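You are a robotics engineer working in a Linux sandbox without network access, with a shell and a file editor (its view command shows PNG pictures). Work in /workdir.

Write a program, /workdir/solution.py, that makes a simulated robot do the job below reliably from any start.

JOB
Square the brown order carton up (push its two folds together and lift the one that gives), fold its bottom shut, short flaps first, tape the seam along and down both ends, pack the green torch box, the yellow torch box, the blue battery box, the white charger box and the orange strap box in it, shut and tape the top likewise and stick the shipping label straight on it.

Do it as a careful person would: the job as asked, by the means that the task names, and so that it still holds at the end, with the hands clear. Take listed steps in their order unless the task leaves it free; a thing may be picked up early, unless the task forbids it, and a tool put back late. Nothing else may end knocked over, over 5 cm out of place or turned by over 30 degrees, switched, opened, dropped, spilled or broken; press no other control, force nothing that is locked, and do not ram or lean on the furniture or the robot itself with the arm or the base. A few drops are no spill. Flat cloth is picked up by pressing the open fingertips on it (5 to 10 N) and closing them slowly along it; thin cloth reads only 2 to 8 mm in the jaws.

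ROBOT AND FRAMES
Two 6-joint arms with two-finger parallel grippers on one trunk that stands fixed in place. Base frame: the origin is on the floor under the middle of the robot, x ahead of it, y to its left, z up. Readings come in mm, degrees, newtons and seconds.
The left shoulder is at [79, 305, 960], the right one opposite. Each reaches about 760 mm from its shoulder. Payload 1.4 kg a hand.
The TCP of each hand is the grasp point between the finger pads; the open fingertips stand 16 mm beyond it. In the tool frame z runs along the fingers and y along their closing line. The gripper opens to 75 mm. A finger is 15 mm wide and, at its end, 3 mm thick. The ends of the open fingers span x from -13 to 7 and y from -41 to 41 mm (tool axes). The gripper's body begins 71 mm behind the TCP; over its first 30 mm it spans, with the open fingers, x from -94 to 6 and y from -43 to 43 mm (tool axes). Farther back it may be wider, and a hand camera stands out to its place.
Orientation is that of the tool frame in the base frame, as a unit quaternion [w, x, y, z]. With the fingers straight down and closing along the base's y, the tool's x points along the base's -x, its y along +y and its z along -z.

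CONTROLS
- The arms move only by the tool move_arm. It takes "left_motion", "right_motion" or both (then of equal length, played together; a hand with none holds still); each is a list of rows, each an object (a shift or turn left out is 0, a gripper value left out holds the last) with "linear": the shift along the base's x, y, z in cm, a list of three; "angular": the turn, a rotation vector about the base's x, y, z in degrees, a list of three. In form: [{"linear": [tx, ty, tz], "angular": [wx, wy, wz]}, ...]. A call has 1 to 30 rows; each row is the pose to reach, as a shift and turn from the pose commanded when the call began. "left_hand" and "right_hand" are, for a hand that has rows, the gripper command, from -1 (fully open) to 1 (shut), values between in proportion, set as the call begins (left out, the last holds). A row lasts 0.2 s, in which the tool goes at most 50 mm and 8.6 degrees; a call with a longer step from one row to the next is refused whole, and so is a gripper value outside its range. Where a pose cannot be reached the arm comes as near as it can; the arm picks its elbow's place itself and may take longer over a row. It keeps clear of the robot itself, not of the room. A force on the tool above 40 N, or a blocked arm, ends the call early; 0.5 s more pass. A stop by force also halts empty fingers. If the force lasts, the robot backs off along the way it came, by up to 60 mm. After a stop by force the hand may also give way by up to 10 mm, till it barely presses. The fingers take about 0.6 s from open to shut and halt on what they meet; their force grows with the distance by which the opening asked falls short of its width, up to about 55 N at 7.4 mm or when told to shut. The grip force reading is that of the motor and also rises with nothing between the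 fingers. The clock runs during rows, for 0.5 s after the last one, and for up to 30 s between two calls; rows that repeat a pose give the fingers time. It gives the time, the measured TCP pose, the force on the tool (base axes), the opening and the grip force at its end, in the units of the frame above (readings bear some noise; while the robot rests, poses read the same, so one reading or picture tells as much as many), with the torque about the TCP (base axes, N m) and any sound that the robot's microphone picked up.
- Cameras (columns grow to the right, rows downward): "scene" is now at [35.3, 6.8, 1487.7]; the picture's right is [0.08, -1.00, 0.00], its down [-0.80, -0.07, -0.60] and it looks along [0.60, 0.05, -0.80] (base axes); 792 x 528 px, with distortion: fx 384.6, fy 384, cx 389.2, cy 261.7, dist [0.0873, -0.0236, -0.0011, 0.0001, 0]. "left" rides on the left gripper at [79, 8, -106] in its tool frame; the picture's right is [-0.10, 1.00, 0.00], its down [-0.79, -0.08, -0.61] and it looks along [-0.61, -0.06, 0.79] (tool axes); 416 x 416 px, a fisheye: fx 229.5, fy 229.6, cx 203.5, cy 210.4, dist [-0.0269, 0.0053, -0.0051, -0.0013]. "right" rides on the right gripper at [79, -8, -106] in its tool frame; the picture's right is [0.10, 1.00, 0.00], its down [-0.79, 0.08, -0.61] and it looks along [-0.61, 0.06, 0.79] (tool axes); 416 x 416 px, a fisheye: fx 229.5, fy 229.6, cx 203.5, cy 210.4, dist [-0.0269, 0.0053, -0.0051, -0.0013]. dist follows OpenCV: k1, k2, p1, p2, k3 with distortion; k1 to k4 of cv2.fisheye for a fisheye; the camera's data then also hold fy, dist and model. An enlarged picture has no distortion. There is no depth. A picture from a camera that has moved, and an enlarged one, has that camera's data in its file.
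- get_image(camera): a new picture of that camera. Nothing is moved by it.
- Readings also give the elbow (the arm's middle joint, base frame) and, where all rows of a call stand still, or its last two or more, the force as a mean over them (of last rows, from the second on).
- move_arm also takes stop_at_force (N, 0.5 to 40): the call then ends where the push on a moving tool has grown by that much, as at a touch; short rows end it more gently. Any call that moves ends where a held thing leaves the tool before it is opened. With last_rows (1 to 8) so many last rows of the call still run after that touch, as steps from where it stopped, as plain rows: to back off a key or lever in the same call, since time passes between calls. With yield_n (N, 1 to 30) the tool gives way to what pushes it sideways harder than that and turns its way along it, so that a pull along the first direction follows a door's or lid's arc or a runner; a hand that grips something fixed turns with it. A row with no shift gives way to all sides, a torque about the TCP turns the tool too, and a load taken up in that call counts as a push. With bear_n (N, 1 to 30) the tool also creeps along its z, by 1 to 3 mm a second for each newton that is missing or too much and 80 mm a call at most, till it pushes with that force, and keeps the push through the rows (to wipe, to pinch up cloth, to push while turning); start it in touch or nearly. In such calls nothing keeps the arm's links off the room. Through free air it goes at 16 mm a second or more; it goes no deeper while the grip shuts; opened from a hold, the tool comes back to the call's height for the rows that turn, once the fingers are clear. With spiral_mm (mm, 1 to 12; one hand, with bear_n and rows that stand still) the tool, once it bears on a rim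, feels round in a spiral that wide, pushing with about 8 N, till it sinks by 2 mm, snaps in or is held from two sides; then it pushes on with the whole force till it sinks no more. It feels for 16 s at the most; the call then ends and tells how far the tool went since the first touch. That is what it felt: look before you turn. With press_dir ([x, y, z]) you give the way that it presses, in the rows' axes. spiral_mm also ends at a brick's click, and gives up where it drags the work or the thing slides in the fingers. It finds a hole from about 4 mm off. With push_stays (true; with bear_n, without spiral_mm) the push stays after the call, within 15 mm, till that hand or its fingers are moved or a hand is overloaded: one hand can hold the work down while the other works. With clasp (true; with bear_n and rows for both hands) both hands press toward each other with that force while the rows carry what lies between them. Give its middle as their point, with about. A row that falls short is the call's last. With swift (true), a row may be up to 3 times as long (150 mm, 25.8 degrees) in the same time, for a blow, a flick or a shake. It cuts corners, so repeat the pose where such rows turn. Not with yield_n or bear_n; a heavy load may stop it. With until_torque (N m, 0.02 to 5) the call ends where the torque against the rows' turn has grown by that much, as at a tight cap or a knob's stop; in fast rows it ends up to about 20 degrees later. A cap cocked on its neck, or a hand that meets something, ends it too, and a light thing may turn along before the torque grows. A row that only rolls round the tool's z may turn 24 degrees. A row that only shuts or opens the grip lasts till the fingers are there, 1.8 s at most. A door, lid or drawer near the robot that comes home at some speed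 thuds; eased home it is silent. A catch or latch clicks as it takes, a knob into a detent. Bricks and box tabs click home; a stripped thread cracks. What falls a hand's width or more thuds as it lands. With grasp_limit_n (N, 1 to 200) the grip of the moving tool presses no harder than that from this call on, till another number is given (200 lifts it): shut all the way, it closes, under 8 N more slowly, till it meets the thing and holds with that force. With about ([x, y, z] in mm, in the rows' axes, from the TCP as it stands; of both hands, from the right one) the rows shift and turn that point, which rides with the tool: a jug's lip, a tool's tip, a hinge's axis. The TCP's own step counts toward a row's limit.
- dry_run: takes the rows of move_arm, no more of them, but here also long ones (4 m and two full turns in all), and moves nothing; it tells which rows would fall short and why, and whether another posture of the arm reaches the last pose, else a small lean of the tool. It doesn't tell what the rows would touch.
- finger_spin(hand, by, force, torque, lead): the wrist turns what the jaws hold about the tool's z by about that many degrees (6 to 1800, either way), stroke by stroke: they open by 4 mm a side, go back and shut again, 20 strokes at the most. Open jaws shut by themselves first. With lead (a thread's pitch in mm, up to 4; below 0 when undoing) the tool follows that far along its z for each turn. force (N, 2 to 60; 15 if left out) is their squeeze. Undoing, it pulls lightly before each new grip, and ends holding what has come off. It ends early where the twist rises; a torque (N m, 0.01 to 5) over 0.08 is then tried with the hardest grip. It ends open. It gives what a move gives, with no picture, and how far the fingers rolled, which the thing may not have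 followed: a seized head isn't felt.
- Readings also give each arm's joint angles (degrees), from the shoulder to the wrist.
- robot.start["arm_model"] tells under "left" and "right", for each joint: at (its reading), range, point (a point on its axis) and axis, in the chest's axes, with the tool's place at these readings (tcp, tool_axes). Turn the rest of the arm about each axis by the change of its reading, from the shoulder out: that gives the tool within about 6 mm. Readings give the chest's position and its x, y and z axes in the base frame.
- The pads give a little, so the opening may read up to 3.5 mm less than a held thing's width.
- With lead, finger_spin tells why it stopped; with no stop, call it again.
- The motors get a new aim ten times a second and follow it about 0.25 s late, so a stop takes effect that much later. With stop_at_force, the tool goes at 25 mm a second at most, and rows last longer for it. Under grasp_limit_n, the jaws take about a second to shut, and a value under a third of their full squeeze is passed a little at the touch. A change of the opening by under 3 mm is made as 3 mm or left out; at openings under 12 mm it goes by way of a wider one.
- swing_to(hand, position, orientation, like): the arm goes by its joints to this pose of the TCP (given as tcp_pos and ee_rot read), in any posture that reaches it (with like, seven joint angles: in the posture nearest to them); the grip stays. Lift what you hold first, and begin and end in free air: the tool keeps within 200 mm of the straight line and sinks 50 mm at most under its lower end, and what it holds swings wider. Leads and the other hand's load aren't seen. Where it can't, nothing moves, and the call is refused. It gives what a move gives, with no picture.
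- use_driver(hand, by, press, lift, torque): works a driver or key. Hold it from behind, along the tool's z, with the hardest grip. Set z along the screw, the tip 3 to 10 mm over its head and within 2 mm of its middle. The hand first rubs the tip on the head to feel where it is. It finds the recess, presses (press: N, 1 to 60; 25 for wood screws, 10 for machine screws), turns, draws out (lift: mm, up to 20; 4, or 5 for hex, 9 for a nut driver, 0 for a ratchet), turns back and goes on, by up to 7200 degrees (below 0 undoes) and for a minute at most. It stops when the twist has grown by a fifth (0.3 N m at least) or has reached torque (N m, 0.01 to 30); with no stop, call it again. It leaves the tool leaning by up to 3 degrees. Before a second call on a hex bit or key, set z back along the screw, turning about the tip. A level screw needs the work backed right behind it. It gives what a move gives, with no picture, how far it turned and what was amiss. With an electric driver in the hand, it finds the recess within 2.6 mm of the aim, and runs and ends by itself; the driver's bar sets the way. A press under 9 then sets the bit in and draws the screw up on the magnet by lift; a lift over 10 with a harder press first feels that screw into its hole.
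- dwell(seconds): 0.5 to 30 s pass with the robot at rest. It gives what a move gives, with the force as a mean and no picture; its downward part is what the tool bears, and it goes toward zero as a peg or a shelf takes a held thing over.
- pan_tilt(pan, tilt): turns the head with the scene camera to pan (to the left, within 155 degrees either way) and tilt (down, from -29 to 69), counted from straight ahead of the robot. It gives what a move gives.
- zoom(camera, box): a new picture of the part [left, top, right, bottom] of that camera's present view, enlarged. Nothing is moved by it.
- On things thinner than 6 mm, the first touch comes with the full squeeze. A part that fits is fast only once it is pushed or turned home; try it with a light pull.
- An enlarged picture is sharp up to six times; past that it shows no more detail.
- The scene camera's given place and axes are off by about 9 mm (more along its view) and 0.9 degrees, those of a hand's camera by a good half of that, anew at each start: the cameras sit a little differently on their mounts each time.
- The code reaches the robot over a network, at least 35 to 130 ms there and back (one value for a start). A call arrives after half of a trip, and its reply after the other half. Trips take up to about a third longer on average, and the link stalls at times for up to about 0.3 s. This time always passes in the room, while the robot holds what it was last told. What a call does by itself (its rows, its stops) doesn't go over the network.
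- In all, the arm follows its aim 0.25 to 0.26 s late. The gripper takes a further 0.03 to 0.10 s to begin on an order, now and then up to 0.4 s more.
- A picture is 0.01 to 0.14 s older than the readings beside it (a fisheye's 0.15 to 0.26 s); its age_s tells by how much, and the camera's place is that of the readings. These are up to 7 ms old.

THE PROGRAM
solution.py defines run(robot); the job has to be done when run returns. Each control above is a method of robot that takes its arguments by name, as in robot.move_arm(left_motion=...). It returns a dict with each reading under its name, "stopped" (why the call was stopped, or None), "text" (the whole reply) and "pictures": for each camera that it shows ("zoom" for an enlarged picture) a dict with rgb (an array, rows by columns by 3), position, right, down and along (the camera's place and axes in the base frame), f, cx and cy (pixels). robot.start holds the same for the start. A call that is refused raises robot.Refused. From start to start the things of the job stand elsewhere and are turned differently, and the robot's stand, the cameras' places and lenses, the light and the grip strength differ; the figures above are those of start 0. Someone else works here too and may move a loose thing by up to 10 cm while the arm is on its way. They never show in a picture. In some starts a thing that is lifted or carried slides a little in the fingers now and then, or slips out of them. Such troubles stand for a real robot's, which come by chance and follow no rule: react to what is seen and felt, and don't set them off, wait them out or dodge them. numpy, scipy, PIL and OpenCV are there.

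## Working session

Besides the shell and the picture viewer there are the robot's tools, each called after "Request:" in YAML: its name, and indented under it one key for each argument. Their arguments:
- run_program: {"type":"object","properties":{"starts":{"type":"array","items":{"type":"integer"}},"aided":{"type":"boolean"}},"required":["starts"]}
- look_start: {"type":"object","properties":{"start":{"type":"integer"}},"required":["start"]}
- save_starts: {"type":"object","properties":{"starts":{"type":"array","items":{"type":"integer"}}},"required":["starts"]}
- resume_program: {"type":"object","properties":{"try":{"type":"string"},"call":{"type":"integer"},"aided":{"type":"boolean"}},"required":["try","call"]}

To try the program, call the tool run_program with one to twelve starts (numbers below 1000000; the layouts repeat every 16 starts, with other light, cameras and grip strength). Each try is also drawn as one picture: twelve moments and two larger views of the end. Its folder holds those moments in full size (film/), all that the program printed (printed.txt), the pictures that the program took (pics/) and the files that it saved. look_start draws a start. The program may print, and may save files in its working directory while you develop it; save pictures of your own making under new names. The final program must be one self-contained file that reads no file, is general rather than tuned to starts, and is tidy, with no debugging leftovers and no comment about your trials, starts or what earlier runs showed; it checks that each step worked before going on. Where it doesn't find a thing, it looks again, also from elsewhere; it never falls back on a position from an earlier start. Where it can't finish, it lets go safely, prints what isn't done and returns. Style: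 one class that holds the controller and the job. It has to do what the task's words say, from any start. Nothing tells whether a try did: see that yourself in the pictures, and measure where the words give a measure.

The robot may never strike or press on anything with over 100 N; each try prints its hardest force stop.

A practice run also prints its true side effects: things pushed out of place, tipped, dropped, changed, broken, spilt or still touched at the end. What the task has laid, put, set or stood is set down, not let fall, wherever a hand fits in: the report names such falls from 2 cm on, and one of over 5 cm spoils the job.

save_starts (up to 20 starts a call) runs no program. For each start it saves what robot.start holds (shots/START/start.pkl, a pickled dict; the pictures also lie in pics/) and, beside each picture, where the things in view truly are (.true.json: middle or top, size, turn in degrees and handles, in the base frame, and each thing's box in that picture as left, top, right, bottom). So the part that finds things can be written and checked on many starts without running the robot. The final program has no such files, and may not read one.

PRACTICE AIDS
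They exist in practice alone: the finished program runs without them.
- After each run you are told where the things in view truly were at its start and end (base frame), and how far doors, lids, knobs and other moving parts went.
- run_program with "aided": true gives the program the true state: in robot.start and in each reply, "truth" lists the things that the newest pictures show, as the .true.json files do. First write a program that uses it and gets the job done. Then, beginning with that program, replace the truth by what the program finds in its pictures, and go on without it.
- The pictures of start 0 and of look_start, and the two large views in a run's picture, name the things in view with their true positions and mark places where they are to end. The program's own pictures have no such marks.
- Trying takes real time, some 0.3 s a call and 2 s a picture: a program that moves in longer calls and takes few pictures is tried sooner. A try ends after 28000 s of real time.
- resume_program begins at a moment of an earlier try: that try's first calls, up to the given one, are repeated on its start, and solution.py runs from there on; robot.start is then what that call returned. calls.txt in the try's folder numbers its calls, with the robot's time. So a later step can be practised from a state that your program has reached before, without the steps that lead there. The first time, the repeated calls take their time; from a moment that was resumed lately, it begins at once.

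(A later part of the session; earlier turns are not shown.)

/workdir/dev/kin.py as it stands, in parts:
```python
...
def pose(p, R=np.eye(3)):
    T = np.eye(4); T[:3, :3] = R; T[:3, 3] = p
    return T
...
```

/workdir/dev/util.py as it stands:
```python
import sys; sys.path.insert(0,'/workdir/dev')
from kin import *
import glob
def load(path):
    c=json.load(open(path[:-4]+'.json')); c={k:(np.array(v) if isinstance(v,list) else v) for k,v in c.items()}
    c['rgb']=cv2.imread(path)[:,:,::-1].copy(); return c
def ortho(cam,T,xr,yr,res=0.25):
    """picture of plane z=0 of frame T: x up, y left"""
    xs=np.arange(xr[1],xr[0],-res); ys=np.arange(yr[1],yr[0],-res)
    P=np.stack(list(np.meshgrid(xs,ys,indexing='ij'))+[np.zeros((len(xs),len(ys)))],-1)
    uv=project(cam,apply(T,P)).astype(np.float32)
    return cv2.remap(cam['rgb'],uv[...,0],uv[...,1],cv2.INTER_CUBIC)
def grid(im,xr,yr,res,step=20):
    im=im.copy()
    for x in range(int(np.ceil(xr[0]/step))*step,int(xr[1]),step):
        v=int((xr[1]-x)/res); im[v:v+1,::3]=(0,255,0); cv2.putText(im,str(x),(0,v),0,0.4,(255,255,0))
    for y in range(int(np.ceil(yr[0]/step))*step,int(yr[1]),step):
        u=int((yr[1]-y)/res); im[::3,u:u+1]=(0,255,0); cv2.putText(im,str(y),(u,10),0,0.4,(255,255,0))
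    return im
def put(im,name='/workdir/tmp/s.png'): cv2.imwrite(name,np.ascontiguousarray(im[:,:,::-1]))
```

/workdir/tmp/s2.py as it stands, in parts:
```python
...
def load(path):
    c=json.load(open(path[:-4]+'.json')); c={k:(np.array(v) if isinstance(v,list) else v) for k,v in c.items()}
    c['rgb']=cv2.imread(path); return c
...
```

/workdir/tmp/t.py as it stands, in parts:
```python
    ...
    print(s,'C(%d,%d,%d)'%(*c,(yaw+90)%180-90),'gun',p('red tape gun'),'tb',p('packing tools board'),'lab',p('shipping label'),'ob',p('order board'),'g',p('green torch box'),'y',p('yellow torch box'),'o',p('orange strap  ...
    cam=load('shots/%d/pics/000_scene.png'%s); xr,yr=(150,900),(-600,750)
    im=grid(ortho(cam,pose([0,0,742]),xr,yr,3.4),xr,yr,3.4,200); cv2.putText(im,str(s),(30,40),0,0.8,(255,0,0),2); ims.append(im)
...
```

```bash
cd /workdir && cat runs/031_start12/printed.txt | cut -c1-250; cat dev/e7b.py | head -30; grep -n "heard" -r runs/056_start9/*.txt | head -3; python3 - <<'EOF'
import pickle
d=pickle.load(open('/workdir/runs/056_start9/state_127.pkl','rb')); print({k:v for k,v in d['now'].items() if k not in('truth','arm_model','text')}.keys()); print(d['now'].get('heard'))
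d=pickle.load(open('/workdir/runs/029_start6/state_14.pkl','rb')); print(d['now']['stopped'])
EOF
```

```text
(9, -20, 20) (2.0, 794.0): 8 (2.0, 794.0) 11 (2.0, 794.0) 14 (2.0, 794.0) 17 (2.0, 794.0) 20 (21.6, 811.0) 
(9, -12, 20) (10.0, 801.0): 8 (18.5, 810.0) 
(9, -20, 35) (9.8, 801.0): 8 (17.9, 807.0) 
(9, -20, 5) (10.4, 801.0): 8 (18.8, 808.0) 
(5, -15, 20) (10.1, 780.0): 8 (11.5, 781.0) 
(9, -30, 20) (10.2, 800.0): 8 (17.8, 806.0) 
(9, -5, 20) (10.2, 800.0): 8 (18.4, 808.0) 
def run(robot):
    c=Ctl(robot,STATE); c.verbose=False
    C=pose([379,103,740],rot(Z,1)); RC=C[:3,:3]; mid=apply(C,[0,-60,60]); lean=rot(Y,-20); shift=-100
    def both(F,a,dy=shift,down=0,up=10,d=12):
        t=np.interp(a,[30,55,100,125],[8,0,-15,-20]); tl=np.interp(a,[55,100,125],[30,50,62])
        fold=vec(0,dy-127-180*np.cos(np.radians(a)),4+180*np.sin(np.radians(a))); u=unit(vec(0,dy+127,4)-fold); R=rot(X,t)@lean@frame(-Z,-X)
        T=C@pose(fold+R@vec(-4,-5,d-16),R)
        tip=apply(C,[0,dy+129,up]); L1=tip_pose(tip,RC@rot(X,-tl)@lean@frame(-Z,-X),x=6)
        return dict(left=loaded('left',L1,(RC@(-F*u*vec(1,1,0.3)+vec(0,0,-down)),tip)),right=loaded('right',T,(RC@(F*u+vec(0,0,0.6*(F>0))),apply(C,fold))))
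    def sweep(a0,a1,F):
        ps=[both(F,a) for a in np.linspace(a0,a1,int(abs(a1-a0)/8)+2)]
        c.go(**{h:[p[h] for p in ps] for h in HANDS},step=20,rest=2)
    def see(tag):
        c.close_up(mid,300); t=c.truth; print('>>',tag,t['carton left wall']['now'],t['carton']['tilt'],t['carton']['centre'],'P',c.push('right'),c.push('left'),'tip',tips(c,'right'))
    sweep(100,100,4); see('100'); c.call('dwell',seconds=30); see('held 30 s')
    for a in (85,70,55,40,25):
        sweep(a+15,a,0); see('back %d'%a)
    sweep(25,90,4); see(90); sweep(90,125,4); see(125); c.call('dwell',seconds=10)
    for a in (105,85,65,45,25):
        sweep(a+20,a,0); see('back %d'%a)
runs/056_start9/printed.txt:9:   ! ['heard: rip']
runs/056_start9/printed.txt:11:   ! ['heard: rip']
runs/056_start9/printed.txt:15:   ! ['heard: rip']
dict_keys(['stopped', 'clock', 'left_tcp_pos', 'left_ee_rot', 'left_ft_force', 'left_moment', 'left_grip_width', 'left_gripper_force', 'left_joint angles', 'left_elbow', 'right_tcp_pos', 'right_ee_rot', 'right_ft_force', 'right_moment', 'right_grip_width', 'right_gripper_force', 'right_joint angles', 'right_elbow', 'chest position', 'chest axes', 'head pan, tilt', "left joints allow a turn about the tool's z of", "right joints allow a turn about the tool's z of", 'taken', 'left_mean force', 'right_mean force', '2.64 times; it has an f, cx and cy of its own', '2.65 times; it has an f, cx and cy of its own', '2.35 times; it has an f, cx and cy of its own', 'left hand out of reach, approached as far as the arm can', 'right hand out of reach, approached as far as the arm can', '2.18 times; it has an f, cx and cy of its own', '2.57 times; it has an f, cx and cy of its own', '3.04 times; it has an f, cx and cy of its own', '3.08 times; it has an f, cx and cy of its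 own', '3.29 times; it has an f, cx and cy of its own', 'heard'])
rip, rip
None
```

```bash
cd /workdir && python3 - <<'EOF'
import sys; sys.path.insert(0,'dev')
from util import *
ims=[]
for s in range(16):
    cam=load('shots/%d/pics/000_scene.png'%s)
    im=ortho(cam,pose([0,0,740]),(130,850),(-700,700),3.2)
    for x in (200,300,400,500,600): im[int((850-x)/3.2),::4]=(0,255,0)
    for y in (-200,0,200): im[::4,int((700-y)/3.2)]=(0,255,0)
    cv2.putText(im,str(s),(3,20),0,0.7,(255,255,0),2); ims.append(im)
put(np.vstack([np.hstack(ims[i:i+4]) for i in range(0,16,4)]))
EOF
```

```text
(no output)
```

View /workdir/tmp/s.png

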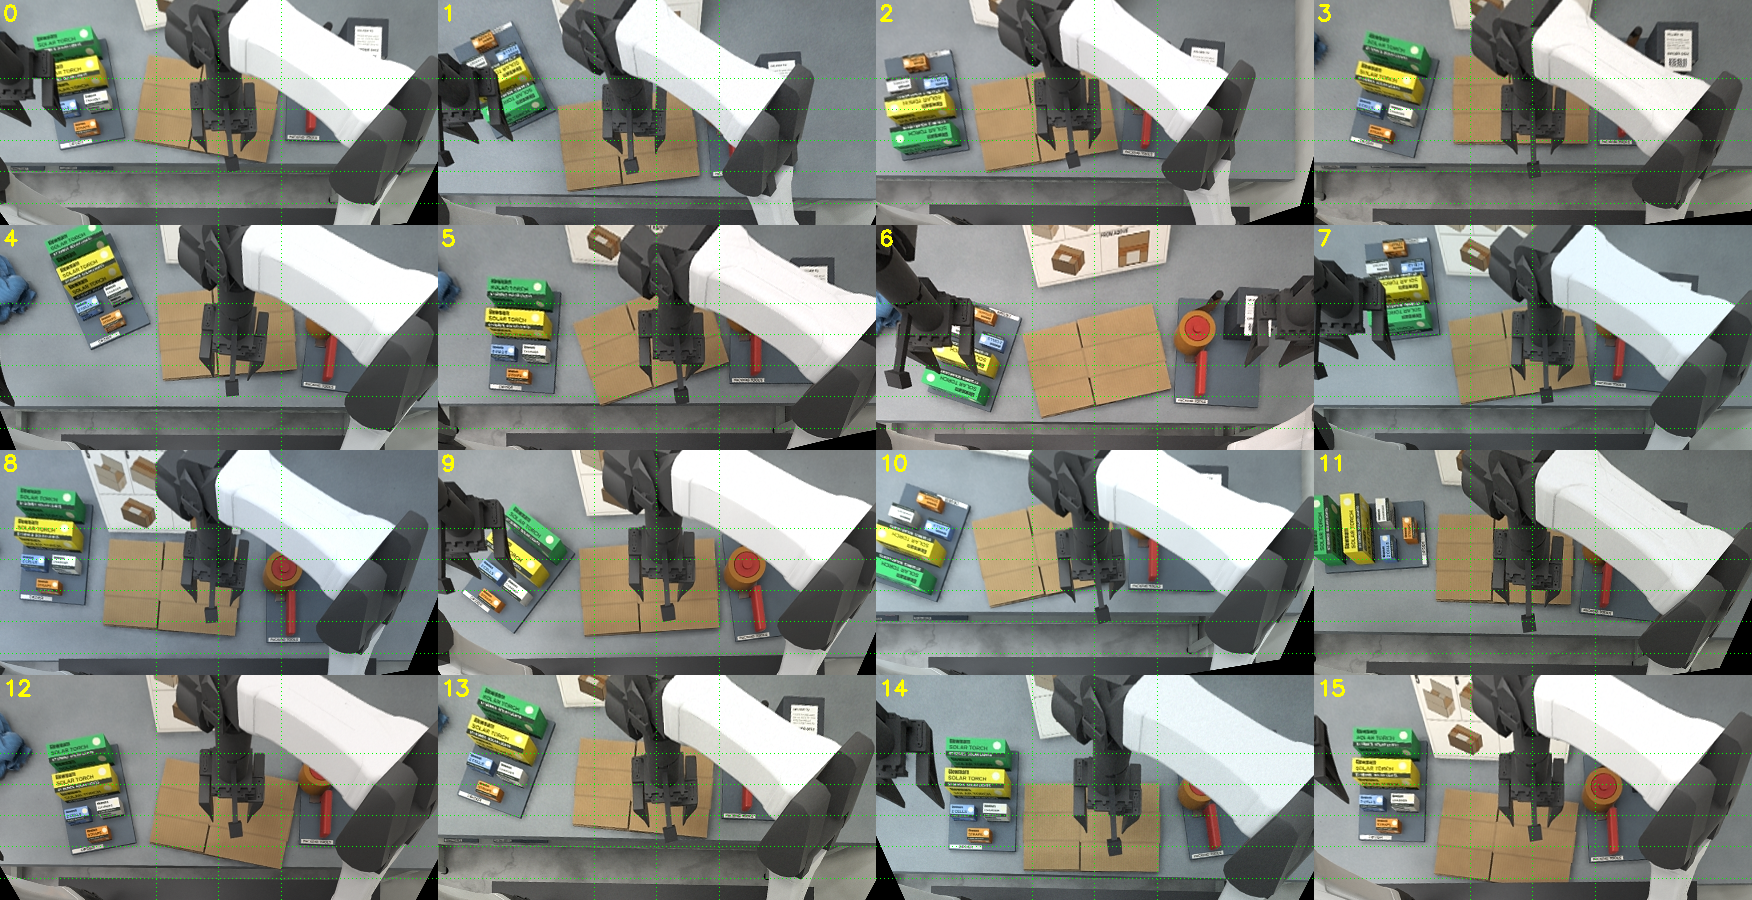

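```bash
cd /workdir; ls; ls dev tmp | head -150; cat dev/kin.py
```

```text
dev
pics
runs
shots
solution.py
start0
tmp
dev:
all.py
common.py
ctl.py
e1.py
e10.py
e11.py
e12.py
e13.py
e14.py
e15.py
e16.py
e17.py
e18.py
e19.py
e2.py
e20.py
e21.py
e22.py
e23.py
e24.py
e25.py
e26.py
e27.py
e28.py
e29.py
e2b.py
e2c.py
e3.py
e30.py
e31.py
e32.py
e33.py
e34.py
e35.py
e36.py
e3b.py
e4.py
e5.py
e6.py
e7.py
e7b.py
e8.py
e9.py
e9b.py
e9c.py
geo.py
kin.py
mk.py
sheet.py
util.py

tmp:
a.png
a.py
all0.png
all1.png
b.png
cal.py
e_072_start4.npy
e_072_start7.npy
gs.py
m1.py
opt.py
opt2.py
opt3.py
ov.py
s.png
s1.py
s2.py
s3.py
s4.py
s5.py
t.py
import numpy as np, cv2, pickle, base64, json
from scipy.spatial.transform import Rotation
np.set_printoptions(precision=1, suppress=True, linewidth=200)
TABLE = 740.0
X, Y, Z = np.eye(3)
SIDE = {'left': 1.0, 'right': -1.0}
LOW = np.array([-148.0, -88.0, 2.0, -88.0, 2.0, -118.0])
HIGH = np.array([173.0, 118.0, 175.0, 88.0, 178.0, 118.0])
WRIST_TO_TCP = np.array([44.0, 0.0, 166.3])

def vec(*a): return np.array(a, float)
def unit(v): return np.asarray(v, float) / np.linalg.norm(v)
def rot(axis, deg): return Rotation.from_rotvec(unit(axis) * np.radians(deg)).as_matrix()
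def rotvec(R): return np.degrees(Rotation.from_matrix(R).as_rotvec())
def from_rotvec(v): return Rotation.from_rotvec(np.radians(v)).as_matrix()
def frame(z, x):
    z = unit(z); x = unit(np.asarray(x, float) - z * np.dot(x, z))
    return np.column_stack([x, np.cross(z, x), z])
def pose(p, R=np.eye(3)):
    T = np.eye(4); T[:3, :3] = R; T[:3, 3] = p
    return T
def inv(T): return pose(-T[:3, :3].T @ T[:3, 3], T[:3, :3].T)
def apply(T, p): return np.asarray(p, float) @ T[:3, :3].T + T[:3, 3]
def shifted(T, d): return pose(T[:3, 3] + d, T[:3, :3])
def blend(A, B, t):
    return pose(A[:3, 3] + t * (B[:3, 3] - A[:3, 3]), from_rotvec(t * rotvec(B[:3, :3] @ A[:3, :3].T)) @ A[:3, :3])
def gap(A, B):
    return np.linalg.norm(A[:3, 3] - B[:3, 3]), np.linalg.norm(rotvec(B[:3, :3] @ A[:3, :3].T))

def chain(hand, q):
    s = -SIDE[hand]
    R = rot(Z, s * q[0]); p = vec(60, 300 * SIDE[hand], 960) + R @ vec(20, 0, 0); pts = [p]
    for a, link in zip(q[1:4], (vec(0, 0, 264), vec(-60, 0, 245), vec(0, 0, 74))):
        R = R @ rot(Y, a); p = p + R @ link; pts.append(p)
    R = R @ rot(X, s * (q[4] - 90)) @ rot(Z, s * q[5])
    return pts, pose(p + R @ WRIST_TO_TCP, R)
def fk(hand, q): return chain(hand, q)[1]
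def ik(hand, T):
    """joint angles and the least distance (deg) from a joint's end; negative where out of reach"""
    s = -SIDE[hand]; R = T[:3, :3]
    w = T[:3, 3] - R @ WRIST_TO_TCP - vec(60, 300 * SIDE[hand], 960)
    yaw = np.arctan2(w[1], w[0]); c, n = np.cos(yaw), np.sin(yaw)
    M = np.array([[c, n, 0], [-n, c, 0], [0, 0, 1]]) @ R
    side = -np.arcsin(np.clip(M[1, 2], -1, 1)); pitch = np.arctan2(M[0, 2], M[2, 2])
    if pitch < -1.2: pitch += 2 * np.pi
    roll = np.arctan2(M[1, 0], M[1, 1])
    r, h = np.hypot(w[0], w[1]) - 20 - 74 * np.sin(pitch), w[2] - 74 * np.cos(pitch)
    a, b, off = 264.0, np.hypot(60, 245), np.arctan2(60, 245)
    d = np.hypot(r, h); cb = (d * d - a * a - b * b) / (2 * a * b)
    bend = np.arccos(np.clip(cb, -1, 1))
    q2 = np.arctan2(r, h) - np.arctan2(b * np.sin(bend), a + b * np.cos(bend))
    q3 = bend + off
    q = np.degrees([s * yaw, q2, q3, pitch - q2 - q3, np.pi / 2 + s * side, s * roll])
    return q, min((q - LOW).min(), (HIGH - q).min(), (a + b - d) * 0.7)

def project(cam, P):
    d = np.asarray(P, float) - cam['position']
    x, y, z = d @ cam['right'], d @ cam['down'], d @ cam['along']
    k = cam.get('dist')
    if cam.get('model') == 'fisheye':
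        r = np.hypot(x, y) + 1e-9; t = np.arctan2(r, z); t2 = t * t
        s = t * (1 + t2 * (k[0] + t2 * (k[1] + t2 * (k[2] + t2 * k[3])))) / r
        x, y = x * s, y * s
    else:
        x, y = x / z, y / z
        if k is not None:
            r2 = x * x + y * y; s = 1 + r2 * (k[0] + r2 * (k[1] + r2 * k[4]))
            x, y = x * s + 2 * k[2] * x * y + k[3] * (r2 + 2 * x * x), y * s + k[2] * (r2 + 2 * y * y) + 2 * k[3] * x * y
    return np.stack([cam['cx'] + cam['f'] * x, cam['cy'] + cam.get('fy', cam['f']) * y], -1)
def rays(cam, uv):
    uv = np.asarray(uv, float)
    xd, yd = (uv[..., 0] - cam['cx']) / cam['f'], (uv[..., 1] - cam['cy']) / cam.get('fy', cam['f'])
    k = cam.get('dist'); x, y, z = xd, yd, np.ones_like(xd)
    if cam.get('model') == 'fisheye':
        r = np.hypot(xd, yd) + 1e-9; t = r
        for _ in range(8):
            t2 = t * t; t = r / (1 + t2 * (k[0] + t2 * (k[1] + t2 * (k[2] + t2 * k[3]))))
        x, y, z = xd / r * np.sin(t), yd / r * np.sin(t), np.cos(t)
    elif k is not None:
        for _ in range(8):
            r2 = x * x + y * y; s = 1 + r2 * (k[0] + r2 * (k[1] + r2 * k[4]))
            x, y = (xd - 2 * k[2] * x * y - k[3] * (r2 + 2 * x * x)) / s, (yd - k[2] * (r2 + 2 * y * y) - 2 * k[3] * x * y) / s
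    d = x[..., None] * cam['right'] + y[..., None] * cam['down'] + z[..., None] * cam['along']
    return d / np.linalg.norm(d, axis=-1, keepdims=True)
def on_plane(cam, uv, z):
    d = rays(cam, uv)
    return cam['position'] + d * ((z - cam['position'][2]) / d[..., 2])[..., None]

STIFFNESS = np.array([80.0, 80.0, 80.0, 10.0, 10.0, 10.0])
def joint_axes(hand, q):
    s = -SIDE[hand]; pts, T = chain(hand, q)
    R1 = rot(Z, s * q[0]); R4 = R1 @ rot(Y, q[1] + q[2] + q[3])
    axes = [s * Z, R1[:, 1], R1[:, 1], R1[:, 1], s * R4[:, 0], s * T[:3, 2]]
    return np.array(axes), np.array([vec(60, 300 * SIDE[hand], 960), pts[0], pts[1], pts[2], pts[3], pts[3]])
def loaded(hand, T, *pushes):
    """the pose to command so that the tool rests at T while it gives each (force, point) to the world"""
    q = ik(hand, T)[0]; axes, pts = joint_axes(hand, q)
    tau = sum(np.einsum('ij,ij->i', axes, np.cross(np.asarray(p) - pts, F)) for F, p in pushes) / 1000
    return fk(hand, q + np.degrees(tau / STIFFNESS))
```

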